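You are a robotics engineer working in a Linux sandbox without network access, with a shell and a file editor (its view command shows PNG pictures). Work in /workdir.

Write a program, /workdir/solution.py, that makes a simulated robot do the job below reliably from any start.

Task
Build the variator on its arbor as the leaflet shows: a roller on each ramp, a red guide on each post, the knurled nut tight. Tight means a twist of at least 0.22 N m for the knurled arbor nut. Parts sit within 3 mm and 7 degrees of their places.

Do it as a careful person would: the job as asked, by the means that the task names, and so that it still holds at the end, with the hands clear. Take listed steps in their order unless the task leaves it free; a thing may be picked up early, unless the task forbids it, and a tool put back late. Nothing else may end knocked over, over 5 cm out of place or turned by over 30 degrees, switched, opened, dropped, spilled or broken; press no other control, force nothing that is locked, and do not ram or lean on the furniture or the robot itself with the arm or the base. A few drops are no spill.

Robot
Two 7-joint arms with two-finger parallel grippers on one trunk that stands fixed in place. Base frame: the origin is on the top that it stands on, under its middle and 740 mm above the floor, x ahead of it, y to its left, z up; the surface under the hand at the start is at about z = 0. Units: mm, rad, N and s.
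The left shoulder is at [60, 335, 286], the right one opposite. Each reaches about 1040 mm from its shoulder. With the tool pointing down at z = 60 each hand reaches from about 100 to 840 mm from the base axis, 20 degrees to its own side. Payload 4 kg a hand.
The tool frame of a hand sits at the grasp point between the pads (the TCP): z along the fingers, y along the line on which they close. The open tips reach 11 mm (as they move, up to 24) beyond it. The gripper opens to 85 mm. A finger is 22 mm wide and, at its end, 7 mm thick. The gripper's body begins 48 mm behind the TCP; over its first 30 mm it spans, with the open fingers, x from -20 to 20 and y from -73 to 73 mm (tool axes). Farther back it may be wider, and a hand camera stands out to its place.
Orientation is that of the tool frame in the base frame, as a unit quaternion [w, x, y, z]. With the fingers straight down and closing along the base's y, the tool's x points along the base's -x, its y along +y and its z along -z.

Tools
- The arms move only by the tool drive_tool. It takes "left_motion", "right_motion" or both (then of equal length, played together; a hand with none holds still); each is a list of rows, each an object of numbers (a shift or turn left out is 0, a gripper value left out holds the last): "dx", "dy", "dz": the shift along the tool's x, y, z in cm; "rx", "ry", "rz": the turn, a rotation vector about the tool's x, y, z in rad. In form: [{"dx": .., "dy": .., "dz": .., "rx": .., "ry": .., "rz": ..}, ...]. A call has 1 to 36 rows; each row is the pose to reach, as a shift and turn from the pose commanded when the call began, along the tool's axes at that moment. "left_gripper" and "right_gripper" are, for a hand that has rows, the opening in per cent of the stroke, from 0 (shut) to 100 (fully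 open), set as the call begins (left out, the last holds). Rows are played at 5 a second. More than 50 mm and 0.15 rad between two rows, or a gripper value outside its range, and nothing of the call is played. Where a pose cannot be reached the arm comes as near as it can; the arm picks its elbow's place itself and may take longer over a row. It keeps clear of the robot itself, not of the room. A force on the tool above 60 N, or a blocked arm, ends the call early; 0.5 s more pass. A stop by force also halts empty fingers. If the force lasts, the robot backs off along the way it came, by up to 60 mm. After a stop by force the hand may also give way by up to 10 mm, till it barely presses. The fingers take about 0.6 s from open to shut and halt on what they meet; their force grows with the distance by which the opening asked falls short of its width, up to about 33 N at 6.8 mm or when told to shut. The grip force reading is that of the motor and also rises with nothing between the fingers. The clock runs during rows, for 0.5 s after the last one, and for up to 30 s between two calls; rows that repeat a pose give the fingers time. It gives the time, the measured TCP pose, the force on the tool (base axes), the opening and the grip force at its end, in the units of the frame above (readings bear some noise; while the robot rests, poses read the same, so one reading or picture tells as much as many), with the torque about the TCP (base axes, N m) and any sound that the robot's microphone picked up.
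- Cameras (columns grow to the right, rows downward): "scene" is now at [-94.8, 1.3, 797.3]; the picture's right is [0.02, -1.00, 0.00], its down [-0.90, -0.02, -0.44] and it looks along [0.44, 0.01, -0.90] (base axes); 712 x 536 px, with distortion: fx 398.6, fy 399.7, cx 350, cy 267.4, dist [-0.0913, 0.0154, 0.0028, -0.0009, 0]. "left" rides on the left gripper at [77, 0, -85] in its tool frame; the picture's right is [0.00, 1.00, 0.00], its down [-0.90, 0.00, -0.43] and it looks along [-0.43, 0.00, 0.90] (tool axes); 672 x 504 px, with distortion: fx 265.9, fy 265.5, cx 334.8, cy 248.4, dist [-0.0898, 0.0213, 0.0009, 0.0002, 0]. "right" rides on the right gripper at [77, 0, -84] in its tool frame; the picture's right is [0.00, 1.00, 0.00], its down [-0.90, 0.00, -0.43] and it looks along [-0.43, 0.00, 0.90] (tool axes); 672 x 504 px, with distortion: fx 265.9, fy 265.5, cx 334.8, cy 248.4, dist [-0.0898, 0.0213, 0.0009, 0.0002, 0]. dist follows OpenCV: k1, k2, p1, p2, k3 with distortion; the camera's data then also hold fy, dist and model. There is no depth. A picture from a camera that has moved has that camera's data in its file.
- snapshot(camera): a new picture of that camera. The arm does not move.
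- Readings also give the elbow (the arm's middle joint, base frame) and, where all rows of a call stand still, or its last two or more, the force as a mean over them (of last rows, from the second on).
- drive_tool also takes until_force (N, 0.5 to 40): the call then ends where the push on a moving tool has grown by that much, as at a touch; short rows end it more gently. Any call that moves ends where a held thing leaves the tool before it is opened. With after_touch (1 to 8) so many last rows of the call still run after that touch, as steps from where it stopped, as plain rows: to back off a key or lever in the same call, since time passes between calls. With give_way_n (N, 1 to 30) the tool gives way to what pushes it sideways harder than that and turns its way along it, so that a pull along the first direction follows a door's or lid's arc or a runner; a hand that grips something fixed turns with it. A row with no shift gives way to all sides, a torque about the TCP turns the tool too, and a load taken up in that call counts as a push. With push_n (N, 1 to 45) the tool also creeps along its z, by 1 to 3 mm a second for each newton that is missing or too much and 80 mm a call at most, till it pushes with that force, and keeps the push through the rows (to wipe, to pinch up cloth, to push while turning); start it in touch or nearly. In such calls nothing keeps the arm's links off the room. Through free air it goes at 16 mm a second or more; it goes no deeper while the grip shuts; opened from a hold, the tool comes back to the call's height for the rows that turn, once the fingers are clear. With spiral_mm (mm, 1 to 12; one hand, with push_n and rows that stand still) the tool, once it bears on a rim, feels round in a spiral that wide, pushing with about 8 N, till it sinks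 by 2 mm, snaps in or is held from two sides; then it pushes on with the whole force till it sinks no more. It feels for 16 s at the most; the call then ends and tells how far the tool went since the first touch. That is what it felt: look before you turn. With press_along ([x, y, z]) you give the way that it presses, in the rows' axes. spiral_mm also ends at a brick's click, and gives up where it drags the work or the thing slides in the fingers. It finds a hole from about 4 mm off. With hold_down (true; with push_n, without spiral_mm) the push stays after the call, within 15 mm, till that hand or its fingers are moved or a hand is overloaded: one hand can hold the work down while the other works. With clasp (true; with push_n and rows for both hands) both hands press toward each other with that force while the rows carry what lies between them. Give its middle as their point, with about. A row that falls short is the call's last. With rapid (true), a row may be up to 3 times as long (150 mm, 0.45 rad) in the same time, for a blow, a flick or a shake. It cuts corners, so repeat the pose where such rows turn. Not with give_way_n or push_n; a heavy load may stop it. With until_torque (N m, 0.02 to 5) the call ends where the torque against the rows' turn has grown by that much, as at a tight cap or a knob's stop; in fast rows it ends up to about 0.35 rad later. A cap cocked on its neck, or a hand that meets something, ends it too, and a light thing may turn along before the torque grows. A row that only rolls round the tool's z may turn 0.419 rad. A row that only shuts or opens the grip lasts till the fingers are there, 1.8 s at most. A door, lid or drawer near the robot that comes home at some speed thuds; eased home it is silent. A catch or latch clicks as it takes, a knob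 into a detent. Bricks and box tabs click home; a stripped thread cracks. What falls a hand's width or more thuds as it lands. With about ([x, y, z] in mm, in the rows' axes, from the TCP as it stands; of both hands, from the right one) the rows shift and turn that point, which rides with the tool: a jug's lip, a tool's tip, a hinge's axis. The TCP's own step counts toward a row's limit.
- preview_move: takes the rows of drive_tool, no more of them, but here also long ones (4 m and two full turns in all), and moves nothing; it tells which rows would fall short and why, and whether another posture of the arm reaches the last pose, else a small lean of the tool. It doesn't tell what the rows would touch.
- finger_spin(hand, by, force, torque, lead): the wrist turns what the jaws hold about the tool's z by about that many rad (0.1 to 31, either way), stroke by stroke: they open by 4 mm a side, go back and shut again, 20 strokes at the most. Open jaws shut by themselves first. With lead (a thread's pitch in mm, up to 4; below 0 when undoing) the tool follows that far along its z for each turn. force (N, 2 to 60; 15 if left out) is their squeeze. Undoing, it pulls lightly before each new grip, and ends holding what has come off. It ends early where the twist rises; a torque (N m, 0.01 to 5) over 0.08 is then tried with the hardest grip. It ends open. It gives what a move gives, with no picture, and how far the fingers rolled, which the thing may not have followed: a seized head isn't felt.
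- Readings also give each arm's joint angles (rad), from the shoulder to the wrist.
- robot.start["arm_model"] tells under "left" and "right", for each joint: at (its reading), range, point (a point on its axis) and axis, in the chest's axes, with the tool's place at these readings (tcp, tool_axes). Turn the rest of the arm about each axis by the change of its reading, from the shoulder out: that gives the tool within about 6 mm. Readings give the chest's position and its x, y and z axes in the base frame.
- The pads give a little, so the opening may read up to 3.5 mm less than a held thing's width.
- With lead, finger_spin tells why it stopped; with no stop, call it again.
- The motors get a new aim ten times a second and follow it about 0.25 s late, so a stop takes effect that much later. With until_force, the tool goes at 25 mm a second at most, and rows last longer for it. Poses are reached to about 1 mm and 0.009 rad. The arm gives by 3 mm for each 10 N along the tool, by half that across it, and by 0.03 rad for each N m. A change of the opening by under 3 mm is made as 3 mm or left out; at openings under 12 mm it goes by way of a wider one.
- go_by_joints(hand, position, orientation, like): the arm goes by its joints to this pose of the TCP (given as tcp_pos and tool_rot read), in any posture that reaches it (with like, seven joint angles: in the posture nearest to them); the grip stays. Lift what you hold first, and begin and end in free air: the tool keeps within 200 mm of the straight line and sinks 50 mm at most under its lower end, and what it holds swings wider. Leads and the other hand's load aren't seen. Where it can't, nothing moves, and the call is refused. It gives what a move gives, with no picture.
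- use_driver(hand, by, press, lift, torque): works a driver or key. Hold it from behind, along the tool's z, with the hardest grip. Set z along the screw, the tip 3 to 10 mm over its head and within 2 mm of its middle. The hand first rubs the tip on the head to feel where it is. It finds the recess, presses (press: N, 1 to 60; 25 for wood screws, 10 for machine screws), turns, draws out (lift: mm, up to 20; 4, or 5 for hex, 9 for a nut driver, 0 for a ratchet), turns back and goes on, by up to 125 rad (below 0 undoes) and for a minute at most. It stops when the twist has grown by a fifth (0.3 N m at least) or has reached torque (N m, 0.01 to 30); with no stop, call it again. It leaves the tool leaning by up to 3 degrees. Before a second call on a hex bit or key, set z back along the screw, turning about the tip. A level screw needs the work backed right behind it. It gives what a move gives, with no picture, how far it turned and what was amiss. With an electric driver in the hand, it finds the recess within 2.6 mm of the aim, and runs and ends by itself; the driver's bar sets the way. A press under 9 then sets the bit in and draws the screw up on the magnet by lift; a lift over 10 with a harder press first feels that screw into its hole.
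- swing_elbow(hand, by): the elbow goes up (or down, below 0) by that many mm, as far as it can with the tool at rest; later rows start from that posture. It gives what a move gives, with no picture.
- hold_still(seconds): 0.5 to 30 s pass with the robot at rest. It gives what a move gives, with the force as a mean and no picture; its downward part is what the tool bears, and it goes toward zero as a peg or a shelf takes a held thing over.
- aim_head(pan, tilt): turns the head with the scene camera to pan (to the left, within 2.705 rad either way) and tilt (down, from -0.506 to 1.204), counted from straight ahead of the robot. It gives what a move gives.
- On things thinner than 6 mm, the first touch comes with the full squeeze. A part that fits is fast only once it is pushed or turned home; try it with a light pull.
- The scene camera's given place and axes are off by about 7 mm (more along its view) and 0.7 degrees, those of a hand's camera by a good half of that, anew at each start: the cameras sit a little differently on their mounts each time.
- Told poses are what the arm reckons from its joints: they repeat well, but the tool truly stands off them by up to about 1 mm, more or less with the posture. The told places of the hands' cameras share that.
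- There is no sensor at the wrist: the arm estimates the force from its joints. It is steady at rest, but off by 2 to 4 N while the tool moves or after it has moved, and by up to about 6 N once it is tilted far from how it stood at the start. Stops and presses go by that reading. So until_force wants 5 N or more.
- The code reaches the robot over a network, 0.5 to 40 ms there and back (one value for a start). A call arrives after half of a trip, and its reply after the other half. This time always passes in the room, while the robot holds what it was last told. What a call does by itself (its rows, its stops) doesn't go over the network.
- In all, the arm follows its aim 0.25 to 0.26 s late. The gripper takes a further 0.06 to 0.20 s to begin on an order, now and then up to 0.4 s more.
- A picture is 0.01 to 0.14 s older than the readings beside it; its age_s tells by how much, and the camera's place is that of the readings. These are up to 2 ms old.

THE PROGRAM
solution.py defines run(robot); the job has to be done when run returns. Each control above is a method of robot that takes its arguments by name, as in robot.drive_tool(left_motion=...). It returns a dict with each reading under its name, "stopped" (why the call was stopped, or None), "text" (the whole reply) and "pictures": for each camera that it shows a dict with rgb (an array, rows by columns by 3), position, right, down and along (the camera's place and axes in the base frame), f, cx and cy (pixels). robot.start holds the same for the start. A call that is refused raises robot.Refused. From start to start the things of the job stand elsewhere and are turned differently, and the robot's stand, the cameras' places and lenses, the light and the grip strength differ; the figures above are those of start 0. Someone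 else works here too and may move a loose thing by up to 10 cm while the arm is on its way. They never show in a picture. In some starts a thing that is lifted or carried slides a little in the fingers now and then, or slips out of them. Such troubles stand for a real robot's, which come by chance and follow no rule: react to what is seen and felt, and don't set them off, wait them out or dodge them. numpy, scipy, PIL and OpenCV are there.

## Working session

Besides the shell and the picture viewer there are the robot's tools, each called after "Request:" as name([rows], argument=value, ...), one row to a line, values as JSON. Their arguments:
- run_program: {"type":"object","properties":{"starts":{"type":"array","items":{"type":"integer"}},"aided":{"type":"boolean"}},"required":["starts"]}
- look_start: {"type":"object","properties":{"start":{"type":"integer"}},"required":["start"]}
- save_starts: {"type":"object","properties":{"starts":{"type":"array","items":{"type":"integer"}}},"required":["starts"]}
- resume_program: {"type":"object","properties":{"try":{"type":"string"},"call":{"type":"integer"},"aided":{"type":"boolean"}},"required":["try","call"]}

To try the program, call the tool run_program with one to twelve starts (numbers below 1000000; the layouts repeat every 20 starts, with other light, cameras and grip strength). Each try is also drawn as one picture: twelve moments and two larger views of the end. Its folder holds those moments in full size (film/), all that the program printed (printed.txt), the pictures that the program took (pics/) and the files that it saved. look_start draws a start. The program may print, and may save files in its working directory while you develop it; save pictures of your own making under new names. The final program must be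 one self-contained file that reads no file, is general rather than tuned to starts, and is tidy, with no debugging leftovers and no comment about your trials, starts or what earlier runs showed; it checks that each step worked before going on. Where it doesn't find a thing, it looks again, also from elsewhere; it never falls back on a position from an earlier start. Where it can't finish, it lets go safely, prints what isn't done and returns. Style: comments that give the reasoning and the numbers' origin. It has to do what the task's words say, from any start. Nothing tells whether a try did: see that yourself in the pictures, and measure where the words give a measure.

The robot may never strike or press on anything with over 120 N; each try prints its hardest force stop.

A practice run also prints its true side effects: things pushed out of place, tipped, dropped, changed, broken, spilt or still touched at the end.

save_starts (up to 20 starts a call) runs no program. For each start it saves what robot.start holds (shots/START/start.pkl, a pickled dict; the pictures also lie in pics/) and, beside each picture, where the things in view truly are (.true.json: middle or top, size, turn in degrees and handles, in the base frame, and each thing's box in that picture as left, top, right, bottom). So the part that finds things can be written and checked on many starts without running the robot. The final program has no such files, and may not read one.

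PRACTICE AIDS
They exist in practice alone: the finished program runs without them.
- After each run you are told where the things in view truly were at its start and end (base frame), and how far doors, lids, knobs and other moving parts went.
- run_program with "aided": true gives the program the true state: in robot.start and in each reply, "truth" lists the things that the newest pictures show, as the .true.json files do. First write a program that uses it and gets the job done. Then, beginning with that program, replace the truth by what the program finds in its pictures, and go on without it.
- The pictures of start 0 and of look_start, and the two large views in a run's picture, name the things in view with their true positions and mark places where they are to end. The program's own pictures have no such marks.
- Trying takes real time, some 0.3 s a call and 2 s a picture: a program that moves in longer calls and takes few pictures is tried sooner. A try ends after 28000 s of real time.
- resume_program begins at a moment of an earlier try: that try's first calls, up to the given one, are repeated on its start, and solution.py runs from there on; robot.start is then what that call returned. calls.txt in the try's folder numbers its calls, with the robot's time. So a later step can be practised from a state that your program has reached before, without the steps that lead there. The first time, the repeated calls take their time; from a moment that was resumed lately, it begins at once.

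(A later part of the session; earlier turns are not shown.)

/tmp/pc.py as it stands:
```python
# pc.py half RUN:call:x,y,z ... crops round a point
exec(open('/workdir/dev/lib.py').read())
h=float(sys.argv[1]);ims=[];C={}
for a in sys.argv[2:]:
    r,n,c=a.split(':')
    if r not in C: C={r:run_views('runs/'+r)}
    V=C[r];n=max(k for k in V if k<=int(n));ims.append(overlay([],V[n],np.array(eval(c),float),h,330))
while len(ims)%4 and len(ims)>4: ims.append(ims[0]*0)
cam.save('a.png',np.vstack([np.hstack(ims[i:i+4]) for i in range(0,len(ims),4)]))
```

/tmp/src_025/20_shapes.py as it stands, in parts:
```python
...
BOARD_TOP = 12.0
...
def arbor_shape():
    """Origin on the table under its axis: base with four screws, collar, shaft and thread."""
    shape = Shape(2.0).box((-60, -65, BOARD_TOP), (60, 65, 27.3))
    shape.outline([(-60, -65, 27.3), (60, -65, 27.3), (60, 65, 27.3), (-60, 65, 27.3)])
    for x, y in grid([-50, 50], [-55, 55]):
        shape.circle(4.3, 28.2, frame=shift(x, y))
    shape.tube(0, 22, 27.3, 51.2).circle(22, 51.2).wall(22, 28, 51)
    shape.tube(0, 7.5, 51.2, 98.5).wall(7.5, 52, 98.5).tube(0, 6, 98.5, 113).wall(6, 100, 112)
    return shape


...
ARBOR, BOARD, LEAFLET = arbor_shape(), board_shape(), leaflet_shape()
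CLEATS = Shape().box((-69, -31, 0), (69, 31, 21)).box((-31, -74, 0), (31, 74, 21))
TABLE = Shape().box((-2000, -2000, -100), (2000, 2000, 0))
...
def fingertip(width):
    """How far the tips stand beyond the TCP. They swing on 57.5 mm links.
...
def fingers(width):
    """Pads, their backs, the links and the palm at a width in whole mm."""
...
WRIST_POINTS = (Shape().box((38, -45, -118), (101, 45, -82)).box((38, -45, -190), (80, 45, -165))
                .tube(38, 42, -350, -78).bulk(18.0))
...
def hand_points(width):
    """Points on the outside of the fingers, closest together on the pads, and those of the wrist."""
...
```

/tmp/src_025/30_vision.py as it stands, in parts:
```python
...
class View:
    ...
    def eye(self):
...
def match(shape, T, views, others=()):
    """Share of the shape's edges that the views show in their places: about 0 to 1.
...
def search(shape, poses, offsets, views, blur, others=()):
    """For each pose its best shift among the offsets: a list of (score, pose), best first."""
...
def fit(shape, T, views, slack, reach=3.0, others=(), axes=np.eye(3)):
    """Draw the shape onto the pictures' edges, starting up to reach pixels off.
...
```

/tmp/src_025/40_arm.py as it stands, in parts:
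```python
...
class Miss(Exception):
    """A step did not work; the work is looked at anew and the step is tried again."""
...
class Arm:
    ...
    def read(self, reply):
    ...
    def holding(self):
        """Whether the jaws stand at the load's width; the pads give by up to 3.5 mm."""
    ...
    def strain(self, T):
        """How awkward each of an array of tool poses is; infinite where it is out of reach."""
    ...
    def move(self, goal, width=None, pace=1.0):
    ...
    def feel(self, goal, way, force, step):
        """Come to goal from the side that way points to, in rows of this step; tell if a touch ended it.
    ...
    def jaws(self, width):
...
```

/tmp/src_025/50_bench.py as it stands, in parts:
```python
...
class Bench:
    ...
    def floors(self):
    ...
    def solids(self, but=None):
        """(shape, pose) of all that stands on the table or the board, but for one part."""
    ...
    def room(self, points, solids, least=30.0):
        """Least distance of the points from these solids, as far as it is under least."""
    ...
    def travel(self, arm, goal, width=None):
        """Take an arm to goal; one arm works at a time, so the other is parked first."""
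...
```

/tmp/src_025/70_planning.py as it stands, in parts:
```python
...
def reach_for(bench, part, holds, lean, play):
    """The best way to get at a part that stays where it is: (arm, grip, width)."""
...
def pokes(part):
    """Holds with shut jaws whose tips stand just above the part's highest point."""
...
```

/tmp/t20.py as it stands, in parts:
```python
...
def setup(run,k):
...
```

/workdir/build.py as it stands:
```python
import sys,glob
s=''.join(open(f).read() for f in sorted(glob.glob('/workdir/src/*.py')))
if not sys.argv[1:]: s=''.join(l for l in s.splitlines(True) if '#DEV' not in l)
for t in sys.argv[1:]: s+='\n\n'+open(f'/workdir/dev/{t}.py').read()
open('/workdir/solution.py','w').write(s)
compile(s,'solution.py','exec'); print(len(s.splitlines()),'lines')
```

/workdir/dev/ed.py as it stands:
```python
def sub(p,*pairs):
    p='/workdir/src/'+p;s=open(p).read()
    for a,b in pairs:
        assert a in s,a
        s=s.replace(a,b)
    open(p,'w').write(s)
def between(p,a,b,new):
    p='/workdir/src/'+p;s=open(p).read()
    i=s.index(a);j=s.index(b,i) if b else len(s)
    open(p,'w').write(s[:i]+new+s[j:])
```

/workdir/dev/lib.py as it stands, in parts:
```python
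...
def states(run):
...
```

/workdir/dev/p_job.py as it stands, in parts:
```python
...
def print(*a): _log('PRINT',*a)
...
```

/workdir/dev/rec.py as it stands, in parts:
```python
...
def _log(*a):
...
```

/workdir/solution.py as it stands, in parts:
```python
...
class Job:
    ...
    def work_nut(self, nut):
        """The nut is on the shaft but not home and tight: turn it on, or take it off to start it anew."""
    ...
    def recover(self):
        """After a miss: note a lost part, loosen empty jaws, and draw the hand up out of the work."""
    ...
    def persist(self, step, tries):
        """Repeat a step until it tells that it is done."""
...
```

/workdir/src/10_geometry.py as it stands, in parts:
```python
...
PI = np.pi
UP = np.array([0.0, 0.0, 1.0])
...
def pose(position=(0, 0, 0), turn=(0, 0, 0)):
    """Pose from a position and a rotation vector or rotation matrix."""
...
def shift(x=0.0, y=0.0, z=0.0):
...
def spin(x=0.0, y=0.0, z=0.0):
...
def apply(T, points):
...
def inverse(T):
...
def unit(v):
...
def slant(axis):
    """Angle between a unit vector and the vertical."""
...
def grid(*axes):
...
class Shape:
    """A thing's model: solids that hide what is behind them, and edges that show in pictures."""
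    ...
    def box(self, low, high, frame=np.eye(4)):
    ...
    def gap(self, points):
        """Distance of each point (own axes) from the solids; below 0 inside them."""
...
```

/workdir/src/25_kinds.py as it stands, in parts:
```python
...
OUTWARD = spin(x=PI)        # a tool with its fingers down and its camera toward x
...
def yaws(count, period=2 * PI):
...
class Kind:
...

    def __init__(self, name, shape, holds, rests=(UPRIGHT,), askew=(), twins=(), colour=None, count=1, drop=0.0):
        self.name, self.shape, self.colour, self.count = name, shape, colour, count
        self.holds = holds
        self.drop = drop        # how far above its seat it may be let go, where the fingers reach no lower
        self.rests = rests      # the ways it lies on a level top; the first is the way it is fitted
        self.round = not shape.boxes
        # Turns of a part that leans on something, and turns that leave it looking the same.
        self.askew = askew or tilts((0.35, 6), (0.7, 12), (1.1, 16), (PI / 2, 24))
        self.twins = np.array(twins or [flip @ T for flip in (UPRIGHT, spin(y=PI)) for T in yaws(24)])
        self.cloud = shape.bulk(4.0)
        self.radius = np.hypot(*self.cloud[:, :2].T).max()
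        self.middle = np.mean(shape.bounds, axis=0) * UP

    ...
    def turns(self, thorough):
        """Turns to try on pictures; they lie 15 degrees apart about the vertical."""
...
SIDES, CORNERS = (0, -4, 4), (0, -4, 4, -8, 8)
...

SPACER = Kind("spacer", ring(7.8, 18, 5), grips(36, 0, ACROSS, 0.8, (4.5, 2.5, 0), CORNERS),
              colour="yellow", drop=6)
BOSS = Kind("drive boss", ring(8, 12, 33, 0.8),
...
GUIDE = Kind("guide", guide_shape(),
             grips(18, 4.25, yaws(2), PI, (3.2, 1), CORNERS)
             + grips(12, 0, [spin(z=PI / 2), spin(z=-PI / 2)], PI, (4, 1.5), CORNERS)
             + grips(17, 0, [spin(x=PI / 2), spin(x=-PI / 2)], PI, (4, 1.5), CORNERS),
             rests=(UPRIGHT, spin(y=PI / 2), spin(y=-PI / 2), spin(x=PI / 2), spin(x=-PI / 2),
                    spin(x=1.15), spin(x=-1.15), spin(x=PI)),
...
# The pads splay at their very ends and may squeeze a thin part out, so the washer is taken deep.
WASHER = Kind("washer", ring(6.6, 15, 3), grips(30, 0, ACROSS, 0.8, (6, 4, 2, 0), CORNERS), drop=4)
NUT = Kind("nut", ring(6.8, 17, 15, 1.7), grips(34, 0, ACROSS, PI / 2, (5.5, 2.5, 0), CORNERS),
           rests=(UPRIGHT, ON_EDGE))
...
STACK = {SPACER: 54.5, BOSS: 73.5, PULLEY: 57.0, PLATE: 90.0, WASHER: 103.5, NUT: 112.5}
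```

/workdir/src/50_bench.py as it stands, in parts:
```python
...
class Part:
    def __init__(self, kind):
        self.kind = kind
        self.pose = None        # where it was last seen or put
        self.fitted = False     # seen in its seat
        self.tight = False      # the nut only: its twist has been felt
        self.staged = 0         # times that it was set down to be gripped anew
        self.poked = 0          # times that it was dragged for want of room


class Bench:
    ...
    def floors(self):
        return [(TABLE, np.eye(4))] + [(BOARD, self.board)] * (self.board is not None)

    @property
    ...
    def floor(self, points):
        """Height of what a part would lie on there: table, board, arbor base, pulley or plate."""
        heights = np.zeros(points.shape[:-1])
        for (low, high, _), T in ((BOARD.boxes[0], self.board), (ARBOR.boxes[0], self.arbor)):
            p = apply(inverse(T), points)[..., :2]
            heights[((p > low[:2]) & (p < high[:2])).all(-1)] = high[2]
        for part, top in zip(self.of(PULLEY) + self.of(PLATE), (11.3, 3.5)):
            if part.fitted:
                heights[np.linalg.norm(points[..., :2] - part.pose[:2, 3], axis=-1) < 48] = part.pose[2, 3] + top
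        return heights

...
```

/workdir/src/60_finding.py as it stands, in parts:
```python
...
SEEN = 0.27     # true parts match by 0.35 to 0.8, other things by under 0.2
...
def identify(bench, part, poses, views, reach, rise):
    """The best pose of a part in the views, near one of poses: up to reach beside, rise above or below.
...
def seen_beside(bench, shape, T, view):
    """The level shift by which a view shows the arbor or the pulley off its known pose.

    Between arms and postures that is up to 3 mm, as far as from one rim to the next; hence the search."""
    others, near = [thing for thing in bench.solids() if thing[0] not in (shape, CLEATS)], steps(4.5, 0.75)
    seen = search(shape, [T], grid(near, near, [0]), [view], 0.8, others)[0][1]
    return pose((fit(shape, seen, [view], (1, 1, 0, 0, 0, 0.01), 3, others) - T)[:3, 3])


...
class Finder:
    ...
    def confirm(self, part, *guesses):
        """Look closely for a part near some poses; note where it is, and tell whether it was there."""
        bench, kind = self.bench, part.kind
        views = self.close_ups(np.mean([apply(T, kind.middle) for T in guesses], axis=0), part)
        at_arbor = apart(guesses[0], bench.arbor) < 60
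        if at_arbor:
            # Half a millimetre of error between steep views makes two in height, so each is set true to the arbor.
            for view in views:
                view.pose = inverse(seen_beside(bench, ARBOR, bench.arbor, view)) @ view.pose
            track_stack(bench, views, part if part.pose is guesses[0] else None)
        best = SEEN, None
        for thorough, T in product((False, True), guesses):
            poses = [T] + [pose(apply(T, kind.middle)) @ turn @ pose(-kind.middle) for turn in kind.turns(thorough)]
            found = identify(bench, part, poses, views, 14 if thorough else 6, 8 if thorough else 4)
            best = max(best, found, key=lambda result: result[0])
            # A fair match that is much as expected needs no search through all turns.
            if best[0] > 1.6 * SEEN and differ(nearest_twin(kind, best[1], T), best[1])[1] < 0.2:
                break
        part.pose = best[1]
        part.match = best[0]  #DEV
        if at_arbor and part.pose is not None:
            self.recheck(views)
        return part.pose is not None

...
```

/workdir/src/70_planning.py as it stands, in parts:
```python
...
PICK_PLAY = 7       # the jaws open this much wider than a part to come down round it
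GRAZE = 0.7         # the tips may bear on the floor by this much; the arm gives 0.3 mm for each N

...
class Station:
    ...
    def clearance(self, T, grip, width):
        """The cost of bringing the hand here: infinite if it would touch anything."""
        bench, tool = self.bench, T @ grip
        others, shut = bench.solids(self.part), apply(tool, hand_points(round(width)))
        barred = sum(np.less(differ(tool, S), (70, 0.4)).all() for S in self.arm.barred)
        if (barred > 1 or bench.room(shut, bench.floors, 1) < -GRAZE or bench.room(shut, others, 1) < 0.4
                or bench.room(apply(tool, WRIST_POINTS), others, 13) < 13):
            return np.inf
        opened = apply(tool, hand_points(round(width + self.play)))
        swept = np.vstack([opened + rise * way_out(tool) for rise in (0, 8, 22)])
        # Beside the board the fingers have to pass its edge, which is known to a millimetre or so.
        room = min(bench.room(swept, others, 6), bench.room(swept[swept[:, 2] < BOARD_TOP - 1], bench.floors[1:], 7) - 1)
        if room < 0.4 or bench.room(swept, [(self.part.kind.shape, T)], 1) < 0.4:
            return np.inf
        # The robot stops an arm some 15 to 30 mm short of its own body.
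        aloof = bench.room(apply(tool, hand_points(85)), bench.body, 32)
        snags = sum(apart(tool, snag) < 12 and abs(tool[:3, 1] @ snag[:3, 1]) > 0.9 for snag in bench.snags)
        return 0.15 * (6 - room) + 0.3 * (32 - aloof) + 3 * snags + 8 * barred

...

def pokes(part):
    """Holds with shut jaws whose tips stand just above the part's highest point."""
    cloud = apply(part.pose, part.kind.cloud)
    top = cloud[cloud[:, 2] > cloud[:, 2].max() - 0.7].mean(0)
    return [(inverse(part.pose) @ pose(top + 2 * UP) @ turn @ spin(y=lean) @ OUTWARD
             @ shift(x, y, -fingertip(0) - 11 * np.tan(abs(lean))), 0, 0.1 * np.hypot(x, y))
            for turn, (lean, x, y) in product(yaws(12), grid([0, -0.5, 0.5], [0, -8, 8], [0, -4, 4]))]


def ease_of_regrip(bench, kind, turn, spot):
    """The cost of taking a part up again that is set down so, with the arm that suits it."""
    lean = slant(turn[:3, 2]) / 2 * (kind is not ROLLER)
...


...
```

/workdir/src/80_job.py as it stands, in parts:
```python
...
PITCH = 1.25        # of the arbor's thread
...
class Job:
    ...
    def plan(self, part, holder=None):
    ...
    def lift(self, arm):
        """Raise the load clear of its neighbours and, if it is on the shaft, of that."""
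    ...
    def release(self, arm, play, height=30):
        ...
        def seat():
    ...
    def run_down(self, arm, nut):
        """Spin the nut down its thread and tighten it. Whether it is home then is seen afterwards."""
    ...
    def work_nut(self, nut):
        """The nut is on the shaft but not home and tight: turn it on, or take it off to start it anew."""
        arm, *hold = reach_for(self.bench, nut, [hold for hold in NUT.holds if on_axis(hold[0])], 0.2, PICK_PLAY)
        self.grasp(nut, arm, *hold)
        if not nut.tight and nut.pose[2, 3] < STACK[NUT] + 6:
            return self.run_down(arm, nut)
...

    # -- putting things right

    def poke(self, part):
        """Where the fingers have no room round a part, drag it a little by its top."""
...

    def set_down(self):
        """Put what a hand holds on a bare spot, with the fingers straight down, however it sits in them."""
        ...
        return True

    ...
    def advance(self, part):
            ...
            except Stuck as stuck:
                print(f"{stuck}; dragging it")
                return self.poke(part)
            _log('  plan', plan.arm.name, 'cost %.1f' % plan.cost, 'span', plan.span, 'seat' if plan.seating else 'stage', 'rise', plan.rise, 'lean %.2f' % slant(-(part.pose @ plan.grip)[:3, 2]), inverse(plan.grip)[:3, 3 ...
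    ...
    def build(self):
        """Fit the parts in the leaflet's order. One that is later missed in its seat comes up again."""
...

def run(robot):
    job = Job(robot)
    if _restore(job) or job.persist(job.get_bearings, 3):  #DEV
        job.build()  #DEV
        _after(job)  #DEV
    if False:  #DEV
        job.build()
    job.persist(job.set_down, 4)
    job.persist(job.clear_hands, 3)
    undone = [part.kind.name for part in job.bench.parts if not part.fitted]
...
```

```bash
cd /workdir; cat > /tmp/e6.py <<'EOF'
exec(open('/workdir/dev/ed.py').read())
sub('60_finding.py',
('''    seen = search(shape, [T], grid(near, near, [0]), [view], 0.8, others)[0][1]
    return pose((fit(shape, seen, [view], (1, 1, 0, 0, 0, 0.01), 3, others) - T)[:3, 3])
''','''    close, searched = (fit(shape, S, [view], (1, 1, 0, 0, 0, 0.01), 3, others)
                       for S in (T, search(shape, [T], grid(near, near, [0]), [view], 0.8, others)[0][1]))
    # The two edges of a bevel fit about equally well, so only a clear gain counts.
    gain = match(shape, searched, [view], others) - match(shape, close, [view], others)
    return pose(((searched if gain > 0.08 else close) - T)[:3, 3])
'''))
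EOF
python /tmp/e6.py
awk '/DROP guide/{f=1} f' runs/027_start135/log.txt | grep -E "FOUND|poke|plan |grip|PRINT" | sed 's/  */ /g' | head -34 | grep -v dragging | cut -c1-135; echo; awk '/^\[581 /{f=1} f' runs/027_start125/log.txt | grep -E "FOUND|poke|plan |grip|PRINT" | sed 's/  */ /g' | head -9 | cut -c1-135;  python /tmp/pc.py 50 027_start135:640:0,0,0 >/dev/null 2>&1; grep -m1 "^\[646.*FOUND" runs/027_start135/log.txt
```

```text
[618 653s] PRINT the guide has slipped out of the fingers
[628 662s] PRINT The guide is not where it was; looking round there.
[646 705s] FOUND guide [498.33 145.3 6. ] tilt 90 yaw -12.1 m 0.52 true-est [ 0.67 -1.3 -0. ] tilt 90 yaw 179.0
[648 716s] PRINT no clear way for the left arm
[658 722s] FOUND guide [499.43 145.36 6. ] tilt 90 yaw -51.8 m 0.49 true-est [-0.43 -1.36 -0. ] tilt 90 yaw 179.0
[663 754s] poke [-12. 0. 0.] [-10.34 -0.25 -3.16] [ 5.8 -1.2 4.9]
[673 763s] FOUND guide [498.84 145.57 6. ] tilt 90 yaw 51.8 m 0.49 true-est [ 0.16 -0.57 -0. ] tilt 90 yaw 179.0
[673 763s] plan right cost 30.5 span 18 stage rise 0.0 lean 0.00 [ 3.75 -0. 24.09]
[683 803s] PRINT the fingers met something beside the guide
[695 817s] FOUND guide [499.27 144.86 6. ] tilt 90 yaw 148.0 m 0.51 true-est [-0.27 0.14 -0. ] tilt 90 yaw 179.0
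[700 838s] poke [-8.49 -8.49 0. ] [-8.94 -8.9 -2.84] [2.7 2. 2.5]
[711 850s] FOUND guide [499.32 144.83 6. ] tilt 90 yaw 149.7 m 0.51 true-est [-0.32 0.17 -0. ] tilt 90 yaw 179.0
[716 870s] poke [-8.49 8.49 0. ] [-8.19 8.23 -2.74] [0.3 1.2 3.3]
[727 882s] FOUND guide [498.37 145.07 6. ] tilt 90 yaw 96.4 m 0.48 true-est [ 0.63 -0.07 -0. ] tilt 90 yaw 180.0
[733 914s] poke [ -0. -12. 0.] [ -0.34 -12.67 -2.74] [ 0. -0.3 2.5]
[743 922s] FOUND guide [498.74 146.07 6.94] tilt 98 yaw -127.4 m 0.54 true-est [ 0.26 -1.07 -0.94] tilt 90 yaw 180.0
[748 949s] poke [ 0. 12. 0.] [ 0.67 10.79 -5.52] [ 0.9 -1.5 6.7]
[758 956s] FOUND guide [498.98 146.01 7.25] tilt 100 yaw -136.0 m 0.58 true-est [ 0.02 -1.01 -1.25] tilt 90 yaw 180.0
[763 972s] poke [ 8.49 -8.49 0. ] [ 7.99 -6.95 -4.42] [-2.2 1.8 5.7]
[773 979s] FOUND guide [498.65 146.11 6.98] tilt 100 yaw -134.2 m 0.57 true-est [ 0.35 -1.11 -0.98] tilt 90 yaw 180.0
[778 995s] poke [8.49 8.49 0. ] [ 7.92 9.05 -5.95] [0.8 0.9 2.8]
[779 997s] PRINT Looking for the guide all over the bench.
[832 1074s] FOUND guide [213.12 -5.23 20.5 ] tilt 0 yaw -143.3 m 0.62 true-est [-0.12 -0.77 0.5 ] tilt 0 yaw -144.0
[832 1074s] plan left cost 1.1 span 18 seat rise 0.0 lean 0.00 [-0. -0. 26.14]
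[839 1082s] grip [ 0.68 -0.15 0.16] width 18.0 18 [-0.2 -0.1 1.7]
[858 1102s] FOUND guide [381.08 108.33 93.3 ] tilt 0 yaw -58.1 m 0.56 true-est [-0.08 -1.33 0.7 ] tilt 0 yaw -59.0

[581 638s] PRINT the guide has slipped out of the fingers
[591 645s] PRINT The guide is not where it was; looking round there.
[609 680s] FOUND guide [ 270.69 -124.12 18. ] tilt 90 yaw -152.6 m 0.63 true-est [-0.69 -0.88 -0. ] tilt 90 yaw -165.0
[609 680s] plan left cost 11.6 span 18 stage rise 0.0 lean 0.52 [-3.68 -0. 26.22]
[617 698s] PRINT the fingers met something beside the guide
[628 707s] FOUND guide [ 270.57 -124.09 18. ] tilt 90 yaw -28.0 m 0.62 true-est [-0.57 -0.91 -0. ] tilt 90 yaw -165.0
[628 707s] plan left cost 14.6 span 18 stage rise 0.0 lean 0.52 [-3.68 0. 26.22]
[635 722s] PRINT the fingers met something beside the guide
[646 732s] FOUND guide [ 270.32 -124.09 18. ] tilt 90 yaw 17.8 m 0.61 true-est [-0.32 -0.91 -0. ] tilt 90 yaw -165.0
[646 705s] FOUND guide [498.33 145.3    6.  ] tilt 90 yaw -12.1 m 0.52 true-est [ 0.67 -1.3  -0.  ] tilt 90 yaw 179.0
```

```bash
cd /workdir; cat > /tmp/e7.py <<'EOF'
exec(open('/workdir/dev/ed.py').read())
between('70_planning.py','def pokes(part):','def ease_of_regrip','''def shoves(bench, part):
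    """Holds with shut jaws beside a part's top, from where they can push it toward more room."""
    cloud, others, holds = apply(part.pose, part.kind.cloud), bench.solids(part), []
    for turn in yaws(8):
        way = turn[:3, 0]
        cost = sum(10 - bench.room(cloud + 2 * UP + share * SHOVE * way, bench.floors[1:] + others, 10)
                   for share in (0.5, 1)) / 5 + sum(4 * (way @ tried > 0.9) for tried in part.shoved)
        for roll, lean, depth in product(yaws(4), (0, -0.5, 0.5), (7, 3.5, 2)):
            tips = np.r_[part.pose[:2, 3], cloud[:, 2].max() - depth + 11 * np.sin(abs(lean))]
            tool = pose(tips) @ turn @ roll @ spin(y=lean) @ OUTWARD @ shift(z=-fingertip(0))
            while fingers(0).gap(apply(inverse(tool), cloud)).min() < 2.5:
                tool = pose(-1.5 * way) @ tool
            if bench.room(apply(pose(SHOVE * way) @ tool, hand_points(0)), others, 1) > 0:
                holds.append((inverse(part.pose) @ tool, 0, cost + 3 / depth))
    if not holds:
        raise Miss(f"the {part.kind.name} cannot be pushed anywhere")
    return holds


''')
sub('70_planning.py',
('''GRAZE = 0.7 ''','''SHOVE = 14          # the fingers' way when they push a part: about its own width
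GRAZE = 0.7 '''),
('bench.floors[1:], 7) - 1)','bench.floors[1:2], 7) - 1)'))
between('80_job.py','    def poke(self, part):','    def set_down','''    def shove(self, part):
        """Where the fingers have no room round a part, push it aside a little."""
        arm, grip, _ = reach_for(self.bench, part, shoves(self.bench, part), 0.6, 0)
        tool = part.pose @ grip
        way = unit((part.pose[:3, 3] - apply(tool, (0, 0, fingertip(0)))) * (1, 1, 0))
        part.shoved.append(way)
        self.bench.travel(arm, shift(z=25) @ tool, 0)
        arm.move(shift(z=10) @ tool, pace=0.2)
        if not arm.feel(tool, UP, 8, 2):
            arm.feel(pose(SHOVE * way) @ tool, -way, 8, 1.5)
        _log('  shove', way, arm.tcp[:3, 3] - tool[:3, 3], arm.force)  #DEV
        arm.move(shift(z=30) @ arm.aim, pace=0.2)

''')
between('80_job.py','        if not nut.tight and nut.pose[2, 3] < STACK[NUT] + 6:','    # -- putting things right','''        if not nut.tight:
            return self.run_down(arm, nut)
        nut.tight = False
        for _ in range(5):      # two turns each; the thread has six and a half
            arm.read(self.robot.finger_spin(hand=arm.name, by=-12.5, lead=-PITCH, force=60))
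            arm.jaws(0)
            _log('  undo', (arm.tcp @ inverse(arm.grip))[:3, 3], arm.force, arm.width)  #DEV
            # A light pull tells whether it is off.
            start = arm.aim
            if not arm.feel(shift(z=8) @ start, -UP, 6, 1) and arm.holding():
                arm.load = nut
                return self.lift(arm)
            arm.move(start, pace=0.2)
        raise Miss("the nut did not come off")

''')
sub('80_job.py',('''; dragging it")
                return self.poke(part)''','''; pushing it aside")
                return self.shove(part)'''))
sub('50_bench.py',
('        self.poked = 0          # times that it was dragged for want of room','        self.shoved = []        # the ways it was pushed for want of room'),
('''        return [(TABLE, np.eye(4))] + [(BOARD, self.board)] * (self.board is not None)
''','''        return [(TABLE, np.eye(4))] + [(BOARD, self.board), (BASE, self.arbor)] * (self.board is not None)
'''),
('(ARBOR.boxes[0], self.arbor)','(BASE.boxes[0], self.arbor)'))
sub('20_shapes.py',
('''    shape = Shape(2.0).box((-60, -65, BOARD_TOP), (60, 65, 27.3))
''','''    shape = Shape(2.0).box((-60, -65, BOARD_TOP), (60, 65, 27))
'''),
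('''CLEATS = ''','''BASE = Shape().box((-59, -64, 0), (59, 64, 28.2))          # the top of the arbor's base, within its bevel
CLEATS = '''))
sub('25_kinds.py',
('colour=None, count=1, drop=0.0):','colour=None, count=1, drop=0.0,\n                 plain=False):'),
('''        self.holds = holds
''','''        self.holds = holds
        self.plain = plain      # a flat ring: it matches well where it is, and fairly on any other rim
'''),
('(4.5, 2.5, 0), CORNERS),\n              colour="yellow", drop=6)','(4.5, 2.5, 1.5, 0), CORNERS),\n              colour="yellow", drop=6, plain=True)'),
('(6, 4, 2, 0), CORNERS), drop=4)','(6, 4, 2, 1, 0), CORNERS), drop=4, plain=True)'))
sub('60_finding.py',('        best = SEEN, None\n','        best = SEEN * (1.6 if kind.plain else 1), None\n'))
EOF
python /tmp/e7.py; grep -n "floors" src/*.py | cut -c1-150
cat > /tmp/t27.py <<'EOF'
__name__='x';exec(open('/tmp/t20.py').read())
def show(J,p):
    t=time.time()
    try:
        pl=J.plan(p);print(' plan',pl.arm.name,round(pl.cost,1),pl.span,pl.seating,'tips z %.1f'%apply(p.pose@pl.grip,(0,0,fingertip(pl.span)))[2],'%.0f s'%(time.time()-t))
    except Stuck as e:
        print(' ',e)
        for i in range(4):
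            t=time.time();H=shoves(J.bench,p);arm,g,_=reach_for(J.bench,p,H,.6,0);tool=p.pose@g;tip=apply(tool,(0,0,fingertip(0)));way=unit((p.pose[:3,3]-tip)*(1,1,0));p.shoved.append(way)
            print('  ',len(H),arm.name,way,tip,'lean %.2f'%slant(-tool[:3,2]),'%.1f s'%(time.time()-t))
V,J,b=setup('runs/027_start133',5);J.spots=states('runs/027_start133')[0]['spots'];p=[q for q in b.parts if not q.fitted][0]
p.pose=pose((333.5,76.7,79.35))@spin(z=np.radians(-121.5))@spin(y=np.radians(36));show(J,p)
V,J,b=setup('runs/027_start135',11);J.spots=states('runs/027_start135')[0]['spots'];p=[q for q in b.parts if not q.fitted][0]
vs=[V[n] for n in sorted(V) if 648<n<=658][-3:];p.pose=identify(b,p,[pose((499,145,6))@t for t in GUIDE.turns(False)],vs,6,4)[1];show(J,p)
V,J,b=setup('runs/027_start128',0);J.spots=states('runs/027_start128')[0]['spots'];p=b.parts[0];p.pose=pose((337,131,30.7));show(J,p)
V,J,b=setup('runs/027_start126',13);J.spots=states('runs/027_start126')[0]['spots'];p=b.parts[13]
for c in((394,132,29.7),(388,100,95.3),(335,108,95.3)): p.pose=pose(c);show(J,p)
EOF
python /tmp/t27.py
```

```text
src/50_bench.py:32:    def floors(self):
src/50_bench.py:74:        return self.room(apply(T, points), self.floors + self.solids(arm.load))
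src/60_finding.py:58:        if (score > best[0] and not sunk and -2.5 < bench.room(apply(T, kind.cloud), bench.floors + others) < PEG + 2.5
src/70_planning.py:65:        floors, ups = bench.floor(self.poses[:, :3, 3]), self.poses[:, 2, :3]
src/70_planning.py:71:            places = places[lowest + drop + GRAZE > floors[places]]
src/70_planning.py:84:        if (barred > 1 or bench.room(shut, bench.floors, 1) < -GRAZE or bench.room(shut, others, 1) < 0.4
src/70_planning.py:90:        room = min(bench.room(swept, others, 6), bench.room(swept[swept[:, 2] < BOARD_TOP - 1], bench.floors[1:2], 7) - 1)
src/70_planning.py:149:        cost = sum(10 - bench.room(cloud + 2 * UP + share * SHOVE * way, bench.floors[1:] + others, 10)
src/70_planning.py:171:    clear = cost < np.inf and bench.room(apply(tool, hand_points(24)), bench.floors + bench.solids(), 4) > 3
  no way was found to move the roller
   198 left [-1.  0. -0.] [354.5   76.7   86.69] lean 0.00 1.5 s
   198 left [ 0. -1. -0.] [333.5   97.7   86.69] lean 0.00 1.6 s
   198 left [-0.71  0.71 -0.  ] [350.47  59.73  86.69] lean 0.00 1.6 s
   198 left [-0.71 -0.71 -0.  ] [345.17  88.37  86.69] lean 0.00 1.6 s
  no way was found to move the guideTraceback (most recent call last):
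  File "/tmp/t27.py", line 5, in show
    pl=J.plan(p);print(' plan',pl.arm.name,round(pl.cost,1),pl.span,pl.seating,'tips z %.1f'%apply(p.pose@pl.grip,(0,0,fingertip(pl.span)))[2],'%.0f s'%(time.time()-t))
  File "src", line 1652, in plan
  File "src", line 1593, in __init__
x.Stuck: no way was found to move the guide

During handling of the above exception, another exception occurred:

Traceback (most recent call last):
  File "/tmp/t27.py", line 14, in <module>
    vs=[V[n] for n in sorted(V) if 648<n<=658][-3:];p.pose=identify(b,p,[pose((499,145,6))@t for t in GUIDE.turns(False)],vs,6,4)[1];show(J,p)
                                                                                                                                     ~~~~^^^^^
  File "/tmp/t27.py", line 9, in show
    t=time.time();H=shoves(J.bench,p);arm,g,_=reach_for(J.bench,p,H,.6,0);tool=p.pose@g;tip=apply(tool,(0,0,fingertip(0)));way=unit((p.pose[:3,3]-tip)*(1,1,0));p.shoved.append(way)
                                              ~~~~~~~~~^^^^^^^^^^^^^^^^^^
  File "src", line 1493, in reach_for
x.Miss: no way was found to get at the guide
```

```bash
cd /workdir; cat > /tmp/t28.py <<'EOF'
__name__='x';exec(open('/tmp/t20.py').read())
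V,J,b=setup('runs/027_start135',11);p=[q for q in b.parts if not q.fitted][0]
vs=[V[n] for n in sorted(V) if 648<n<=658][-3:];p.pose=identify(b,p,[pose((499,145,6))@t for t in GUIDE.turns(False)],vs,6,4)[1]
print(p.pose,b.leaflet[:3,3],b.board[:3,3]);o=b.solids(p)
import collections;C=collections.Counter()
for g,_,c in shoves(b,p):
    T=p.pose@g;sh=apply(T,hand_points(0))
    C[(min(a.strain(T[None])[0] for a in b.arms)<np.inf,b.room(sh,b.floors,1)>-GRAZE,b.room(sh,o,1)>.4,b.room(apply(T,WRIST_POINTS),o,13)>=13,b.room(sh[sh[:,2]<11],b.floors[1:2],7)>1.4)]+=1
for k,v in C.items(): print([int(x) for x in k],v)
EOF
python /tmp/t28.py; python /tmp/pc.py 45 027_start135:652:499,145,6 027_start135:655:499,145,6 027_start135:658:499,145,6;  awk '/^\[858 /{f=1} f' runs/027_start135/log.txt | grep -E "FOUND|plan |grip|PRINT" | sed 's/  */ /g' | head -14 | cut -c1-135
```

```text
[[ -0.    -0.03   1.   499.43]
 [  0.    -1.    -0.03 145.35]
 [  1.     0.     0.     6.  ]
 [  0.     0.     0.     1.  ]] [511.73 147.03  -0.37] [359.81 141.18   0.  ]
[1, 0, 0, 0, 0] 4
[1, 0, 1, 0, 0] 20
[1, 0, 1, 1, 0] 11
[1, 1, 1, 0, 0] 4
[1, 1, 0, 0, 1] 2
[1, 1, 0, 1, 1] 18
[858 1102s] FOUND guide [381.08 108.33 93.3 ] tilt 0 yaw -58.1 m 0.56 true-est [-0.08 -1.33 0.7 ] tilt 0 yaw -59.0
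[867 1111s] FOUND guide [499.04 148.02 6. ] tilt 90 yaw 0.4 m 0.46 true-est [-0.04 -1.02 -0. ] tilt 90 yaw -180.0
[867 1111s] plan right cost 33.6 span 18 stage rise 0.0 lean 0.00 [ 3.75 0. 24.09]
[877 1136s] grip [0.07 0.21 0.31] width 18.0 18 [0.9 1.2 1.7]
[897 1158s] FOUND guide [ 368.68 -143.58 18. ] tilt 90 yaw -133.0 m 0.67 true-est [ 0.32 -0.42 -0. ] tilt 90 yaw -23.0
[897 1158s] plan right cost 9.7 span 18 stage rise 0.0 lean 0.79 [ 0.99 -0. 27.1 ]
[904 1171s] grip [-0.22 -0.11 0.23] width 18.0 18 [1.3 3. 0.7]
[907 1176s] PRINT the guide has slipped out of the fingers
[917 1182s] PRINT The guide is not where it was; looking round there.
[935 1206s] FOUND guide [503.93 1.72 8.5 ] tilt 0 yaw 13.9 m 0.60 true-est [0.07 0.28 0.5 ] tilt 0 yaw 13.0
[935 1206s] plan left cost 3.1 span 18 seat rise 0.0 lean 0.00 [-4. 0. 28.34]
[946 1228s] grip [-0.49 0.09 0.86] width 18.0 18 [0.1 0.1 2.8]
[965 1247s] FOUND guide [377.83 174.54 93.29] tilt 0 yaw 62.7 m 0.68 true-est [ 0.17 -0.54 0.71] tilt 0 yaw 63.0
[974 1257s] FOUND washer [ 434.98 -134.47 21.5 ] tilt 0 yaw -75.3 m 0.80 true-est [ 0.02 -0.53 0.5 ] tilt 0 yaw -90.0
```

View /workdir/pics/a.png

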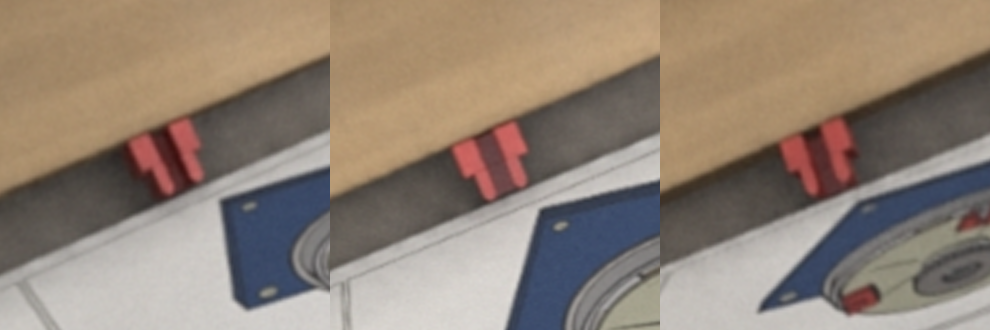

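```bash
cd /workdir; grep -v -E "027_start135|648<n|027_start133|333.5" /tmp/t27.py > /tmp/t29.py; python /tmp/t29.py; python resume.py 027_start126 15 "T,f,n=st['parts'][14];st['parts'][14]=(T,False,0)"; cat >> solution.py <<'EOF'
_r0=_restore
def _restore(job):
    _r0(job);nut=job.bench.parts[-1];nut.tight=True
    job.persist(lambda: job.work_nut(nut) or True,1)
    if job.bench.active.load:
        # let it fall from just above the thread
        arm=job.bench.active;arm.move(shift(z=8)@arm.aim);arm.jaws(45);arm.jaws(0);job.recover()
    return True
EOF
```

```text
 plan right 2.4 36 True tips z 28.2 0 s
  no way was found to move the washer
2118 lines
checkpoint at call 856Traceback (most recent call last):
  File "/tmp/t29.py", line 5, in show
    pl=J.plan(p);print(' plan',pl.arm.name,round(pl.cost,1),pl.span,pl.seating,'tips z %.1f'%apply(p.pose@pl.grip,(0,0,fingertip(pl.span)))[2],'%.0f s'%(time.time()-t))
  File "src", line 1652, in plan
  File "src", line 1593, in __init__
x.Stuck: no way was found to move the washer

During handling of the above exception, another exception occurred:

Traceback (most recent call last):
  File "/tmp/t29.py", line 13, in <module>
    for c in((394,132,29.7),(388,100,95.3),(335,108,95.3)): p.pose=pose(c);show(J,p)
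                                                                           ~~~~^^^^^
  File "/tmp/t29.py", line 9, in show
    t=time.time();H=shoves(J.bench,p);arm,g,_=reach_for(J.bench,p,H,.6,0);tool=p.pose@g;tip=apply(tool,(0,0,fingertip(0)));way=unit((p.pose[:3,3]-tip)*(1,1,0));p.shoved.append(way)
                                              ~~~~~~~~~^^^^^^^^^^^^^^^^^^
  File "src", line 1493, in reach_for
x.Miss: no way was found to get at the washer
```

```bash
cd /workdir; sed -i 's/(394,132,29.7),/(410,140,29.7),/' /tmp/t29.py; python /tmp/t29.py 2>&1 | tail -8
```

```text
 plan right 2.4 36 True tips z 28.2 0 s
 plan right 2.7 30 True tips z 27.7 0 s
 plan left 4.1 30 True tips z 95.3 2 s
 plan right 4.3 30 True tips z 95.3 2 s
```

Request:
resume_program(try="027_start126", call=856, aided=true)

```text
start 126: the program ran to its end; ended at 1765 s after 77 calls; force stops 0; side effects: none; picture: runs/028_start126/film.png
truly, at the start (base frame, mm): brass spacer middle [265.0, 230.0, 23.0], turned -90.0 degrees; drive boss middle [271.0, 38.0, 29.0], turned -147.0 degrees; variator pulley middle [395.0, 280.0, 33.0], turned -90.0 degrees; roller weight middle [255.0, -40.0, 21.0], turned -90.0 degrees; roller weight middle [255.0, -95.0, 21.0], turned -90.0 degrees; roller weight middle [255.0, -150.0, 21.0], turned -90.0 degrees; roller weight middle [310.0, -40.0, 21.0], turned -90.0 degrees; roller weight middle [310.0, -95.0, 21.0], turned -90.0 degrees; roller weight middle [310.0, -150.0, 21.0], turned -90.0 degrees; ramp plate middle [415.0, -80.0, 26.0], turned -90.0 degrees; slide guide middle [223.0, -272.0, 9.0], turned 111.0 degrees; slide guide middle [337.0, -183.0, 21.0], turned -56.0 degrees; slide guide middle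 [382.0, -279.0, 9.0], turned -177.0 degrees; arbor washer middle [435.0, -185.0, 22.0], turned -90.0 degrees; knurled arbor nut middle [243.0, 390.0, 20.0], turned -109.0 degrees; variator leaflet middle [600.0, 90.0, 133.0], turned -90.0 degrees
truly, at the end (base frame, mm): brass spacer middle [360.0, 90.0, 54.0], turned -147.0 degrees; drive boss middle [360.0, 91.0, 73.0], turned -132.0 degrees; variator pulley middle [360.0, 91.0, 77.0], turned -88.0 degrees; roller weight middle [359.0, 116.0, 77.0], turned -87.0 degrees; roller weight middle [382.0, 104.0, 77.0], turned -147.0 degrees; roller weight middle [338.0, 103.0, 77.0], turned 151.0 degrees; roller weight middle [361.0, 66.0, 77.0], turned -86.0 degrees; roller weight middle [383.0, 79.0, 77.0], turned -28.0 degrees; roller weight middle [339.0, 77.0, 77.0], turned -148.0 degrees; ramp plate middle [360.0, 90.0, 96.0], turned -88.0 degrees; slide guide middle [323.0, 89.0, 93.0], turned -178.0 degrees; slide guide middle [381.0, 58.0, 93.0], turned -58.0 degrees; slide guide middle [378.0, 125.0, 93.0], turned 62.0 degrees; arbor washer middle [360.0, 91.0, 103.0], turned -81.0 degrees; knurled arbor nut middle [360.0, 90.0, 112.0], turned -158.0 degrees
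calls 76 real 1066 s cpu 6 s
```

```bash
cd /workdir; grep -v -E "nut \[[-0-9]|turn|pulley|plate| re |held" runs/028_start126/log.txt | sed 's/  */ /g' | cut -c1-170 | head -40; grep -E "FOUND nut" runs/028_start126/log.txt | sed 's/  */ /g'
```

```text
[4 1146s] hover [-0.01 -0.66 0. ] score 0.47
[7 1150s] grip [0.13 0.09 0.16] width 33.3 34 [ 0.2 -1.6 -0.2]
[9 1221s] undo [359.74 89.83 114.9 ] [-0.7 -0.4 -0.5] 32.6
[10 1222s] stop: drive_tool stopped in row 4 (right hand): the force on the tool changed by as much as was asked; the commanded pose now lies on the row's line, as far al
[13 1299s] undo [359.58 89.96 117.2 ] [-0.6 1. -1.1] 32.6
[14 1300s] stop: drive_tool stopped in row 4 (right hand): the force on the tool changed by as much as was asked; the commanded pose now lies on the row's line, as far al
[17 1377s] undo [359.76 89.71 120.2 ] [-1.1 -0.6 -1.2] 32.6
[18 1378s] stop: drive_tool stopped in row 4 (right hand): the force on the tool changed by as much as was asked; the commanded pose now lies on the row's line, as far al
[21 1449s] undo [359.72 88.46 122.9 ] [-1.5 0.8 -1.4] 32.6
[22 1450s] stop: drive_tool stopped in row 4 (right hand): the force on the tool changed by as much as was asked; the commanded pose now lies on the row's line, as far al
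[25 1521s] undo [361.85 95.62 126.2 ] [-0.3 -0.4 -0.9] 32.6
[26 1522s] stop: drive_tool stopped in row 4 (right hand): the force on the tool changed by as much as was asked; the commanded pose now lies on the row's line, as far al
[27 1524s] PRINT the nut did not come off
[29 1527s] CHECKPOINT 14 missing [] cpu 2
[39 1536s] seat off [ 0.13 -0.26 8.48] angle 0.0
[43 1540s] hover [-0.11 0.03 0. ] score 0.46
[46 1544s] grip [-0.5 -0.54 0.08] width 33.9 34 [ 0. -0.5 -0.9]
[47 1594s] spin [359.2 88.79 118.79] [-0.5 -0.5 -0.4] 50.9 {'stopped': None, 'fingers rolled': 12.497, 'strokes': 5}
[48 1653s] spin [359.78 89.31 116.89] [ 0.7 0.9 -0.2] 50.9 {'stopped': None, 'fingers rolled': 12.497, 'strokes': 5}
[49 1712s] spin [359.77 90.03 114.88] [-0.9 -0.5 -0.3] 50.9 {'stopped': None, 'fingers rolled': 12.497, 'strokes': 5}
[50 1735s] stop: finger_spin the twist at the wrist rose to the torque asked for
[50 1735s] spin [361.07 90.56 115.17] [ 0.2 -0.1 -0.6] 50.9 {'stopped': 'the twist at the wrist rose to the torque asked for', 'fingers rolled': 0.75, 'strokes': 3}
[62 1749s] twist 0.46 idle -0.09 [0. 0.13 0.01 0.2 0.41 0.44 0.47]
[73 1756s] seat off [ 0.02 -0.12 1.24] angle 0.0
[73 1756s] CHECKPOINT 15 missing [] cpu 6
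[76 1765s] PRINT The variator is built and its nut is tight.
[39 1536s] FOUND nut [359.71 89.81 120.98] tilt 0 yaw 85.2 m 0.57 true-est [ 0.29 0.19 -0.98] tilt 0 yaw -125.0
[73 1756s] FOUND nut [359.6 89.95 113.74] tilt 0 yaw -124.1 m 0.55 true-est [ 0.4 0.05 -1.74] tilt 0 yaw -158.0
```

```bash
cd /workdir; cat > /tmp/e8.py <<'EOF'
exec(open('/workdir/dev/ed.py').read())
between('80_job.py','        for _ in range(5):      # two turns each','    # -- putting things right','''        # Each call raises it by two turns, as far as the thread's start, 8 mm above the seat.
        for _ in range(int(np.ceil((STACK[NUT] + 7.5 - nut.pose[2, 3]) / (2 * PITCH)))):
            arm.read(self.robot.finger_spin(hand=arm.name, by=-4 * PI, lead=-PITCH, force=60))
        nut.pose = self.bench.arbor @ shift(z=STACK[NUT] + 8)
        self.release(arm, 10)

''')
sub('80_job.py',('turn it on, or take it off to start it anew','turn it on, or back it off to start it anew'))
between('80_job.py','def run(robot):',None,'''def run(robot):
    job = Job(robot)
    if job.persist(job.get_bearings, 3):
        job.build()
    job.persist(job.set_down, 4)
    job.persist(job.clear_hands, 3)
    undone = [part.kind.name for part in job.bench.parts if not part.fitted]
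    print("Not fitted: " + ", ".join(undone) if undone else "The variator is built and its nut is tight.")
''')
EOF
python /tmp/e8.py
cat >> dev/p_job.py <<'EOF'
_gb=Job.get_bearings
Job.get_bearings=lambda self: _restore(self) or _gb(self)
EOF
ls src; head -30 src/10_geometry.py | head -5; python build.py; awk 'length>120{print FILENAME":"FNR": "$0}' src/*.py | grep -v '#DEV'; python /tmp/names.py | grep -v "unused local"; python -m pyflakes solution.py 2>&1 | head
```

```text
10_geometry.py
20_shapes.py
25_kinds.py
30_vision.py
40_arm.py
50_bench.py
60_finding.py
70_planning.py
80_job.py
from contextlib import suppress
from functools import cached_property, lru_cache
from itertools import product

import cv2
2001 lines
src/60_finding.py:232:                 if missing and score > SEEN * (0.6 if kind is GUIDE else 1) and all(apart(T, other) > kind.radius for other in known):
src/60_finding.py:269:             if part.fitted and sum(len(visible_edges(part.kind.shape, part.pose, view, others)[0]) for view in views) > 120:
src/70_planning.py:90:         room = min(bench.room(swept, others, 6), bench.room(swept[swept[:, 2] < BOARD_TOP - 1], bench.floors[1:2], 7) - 1)
src/80_job.py:188:                 if self.lower(arm, pose(apply(radial, (outward, sideways, 0))) @ tool, plan.catch) < min(3, 0.35 * plan.catch):
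unused globals {'run'}
attrs set never read {'cost'}
methods never used {'__init__'}
attrs read never set ['CELL', 'CHOICE', 'Refused', 'aim_head', 'as_matrix', 'as_rotvec', 'cholesky', 'clear', 'drive_tool', 'extend', 'finger_spin', 'from_matrix', 'from_quat', 'get', 'index', 'inv', 'items', 'join', 'pop', 'preview_move', 'snapshot', 'start', 'svd', 'values', 'vertices', 'x']
long lines 4
python3.13: No module named pyflakes
```

```bash
cd /workdir; ls; wc -l src/*.py; cat build.py
```

```text
build.py
dev
pics
resume.py
runs
shots
solution.py
src
start0
truths.txt
   189 src/10_geometry.py
   145 src/20_shapes.py
   102 src/25_kinds.py
   199 src/30_vision.py
   182 src/40_arm.py
   215 src/50_bench.py
   322 src/60_finding.py
   247 src/70_planning.py
   432 src/80_job.py
  2033 total
import sys,glob
s=''.join(open(f).read() for f in sorted(glob.glob('/workdir/src/*.py')))
if not sys.argv[1:]: s=''.join(l for l in s.splitlines(True) if '#DEV' not in l)
for t in sys.argv[1:]: s+='\n\n'+open(f'/workdir/dev/{t}.py').read()
open('/workdir/solution.py','w').write(s)
compile(s,'solution.py','exec'); print(len(s.splitlines()),'lines')
```

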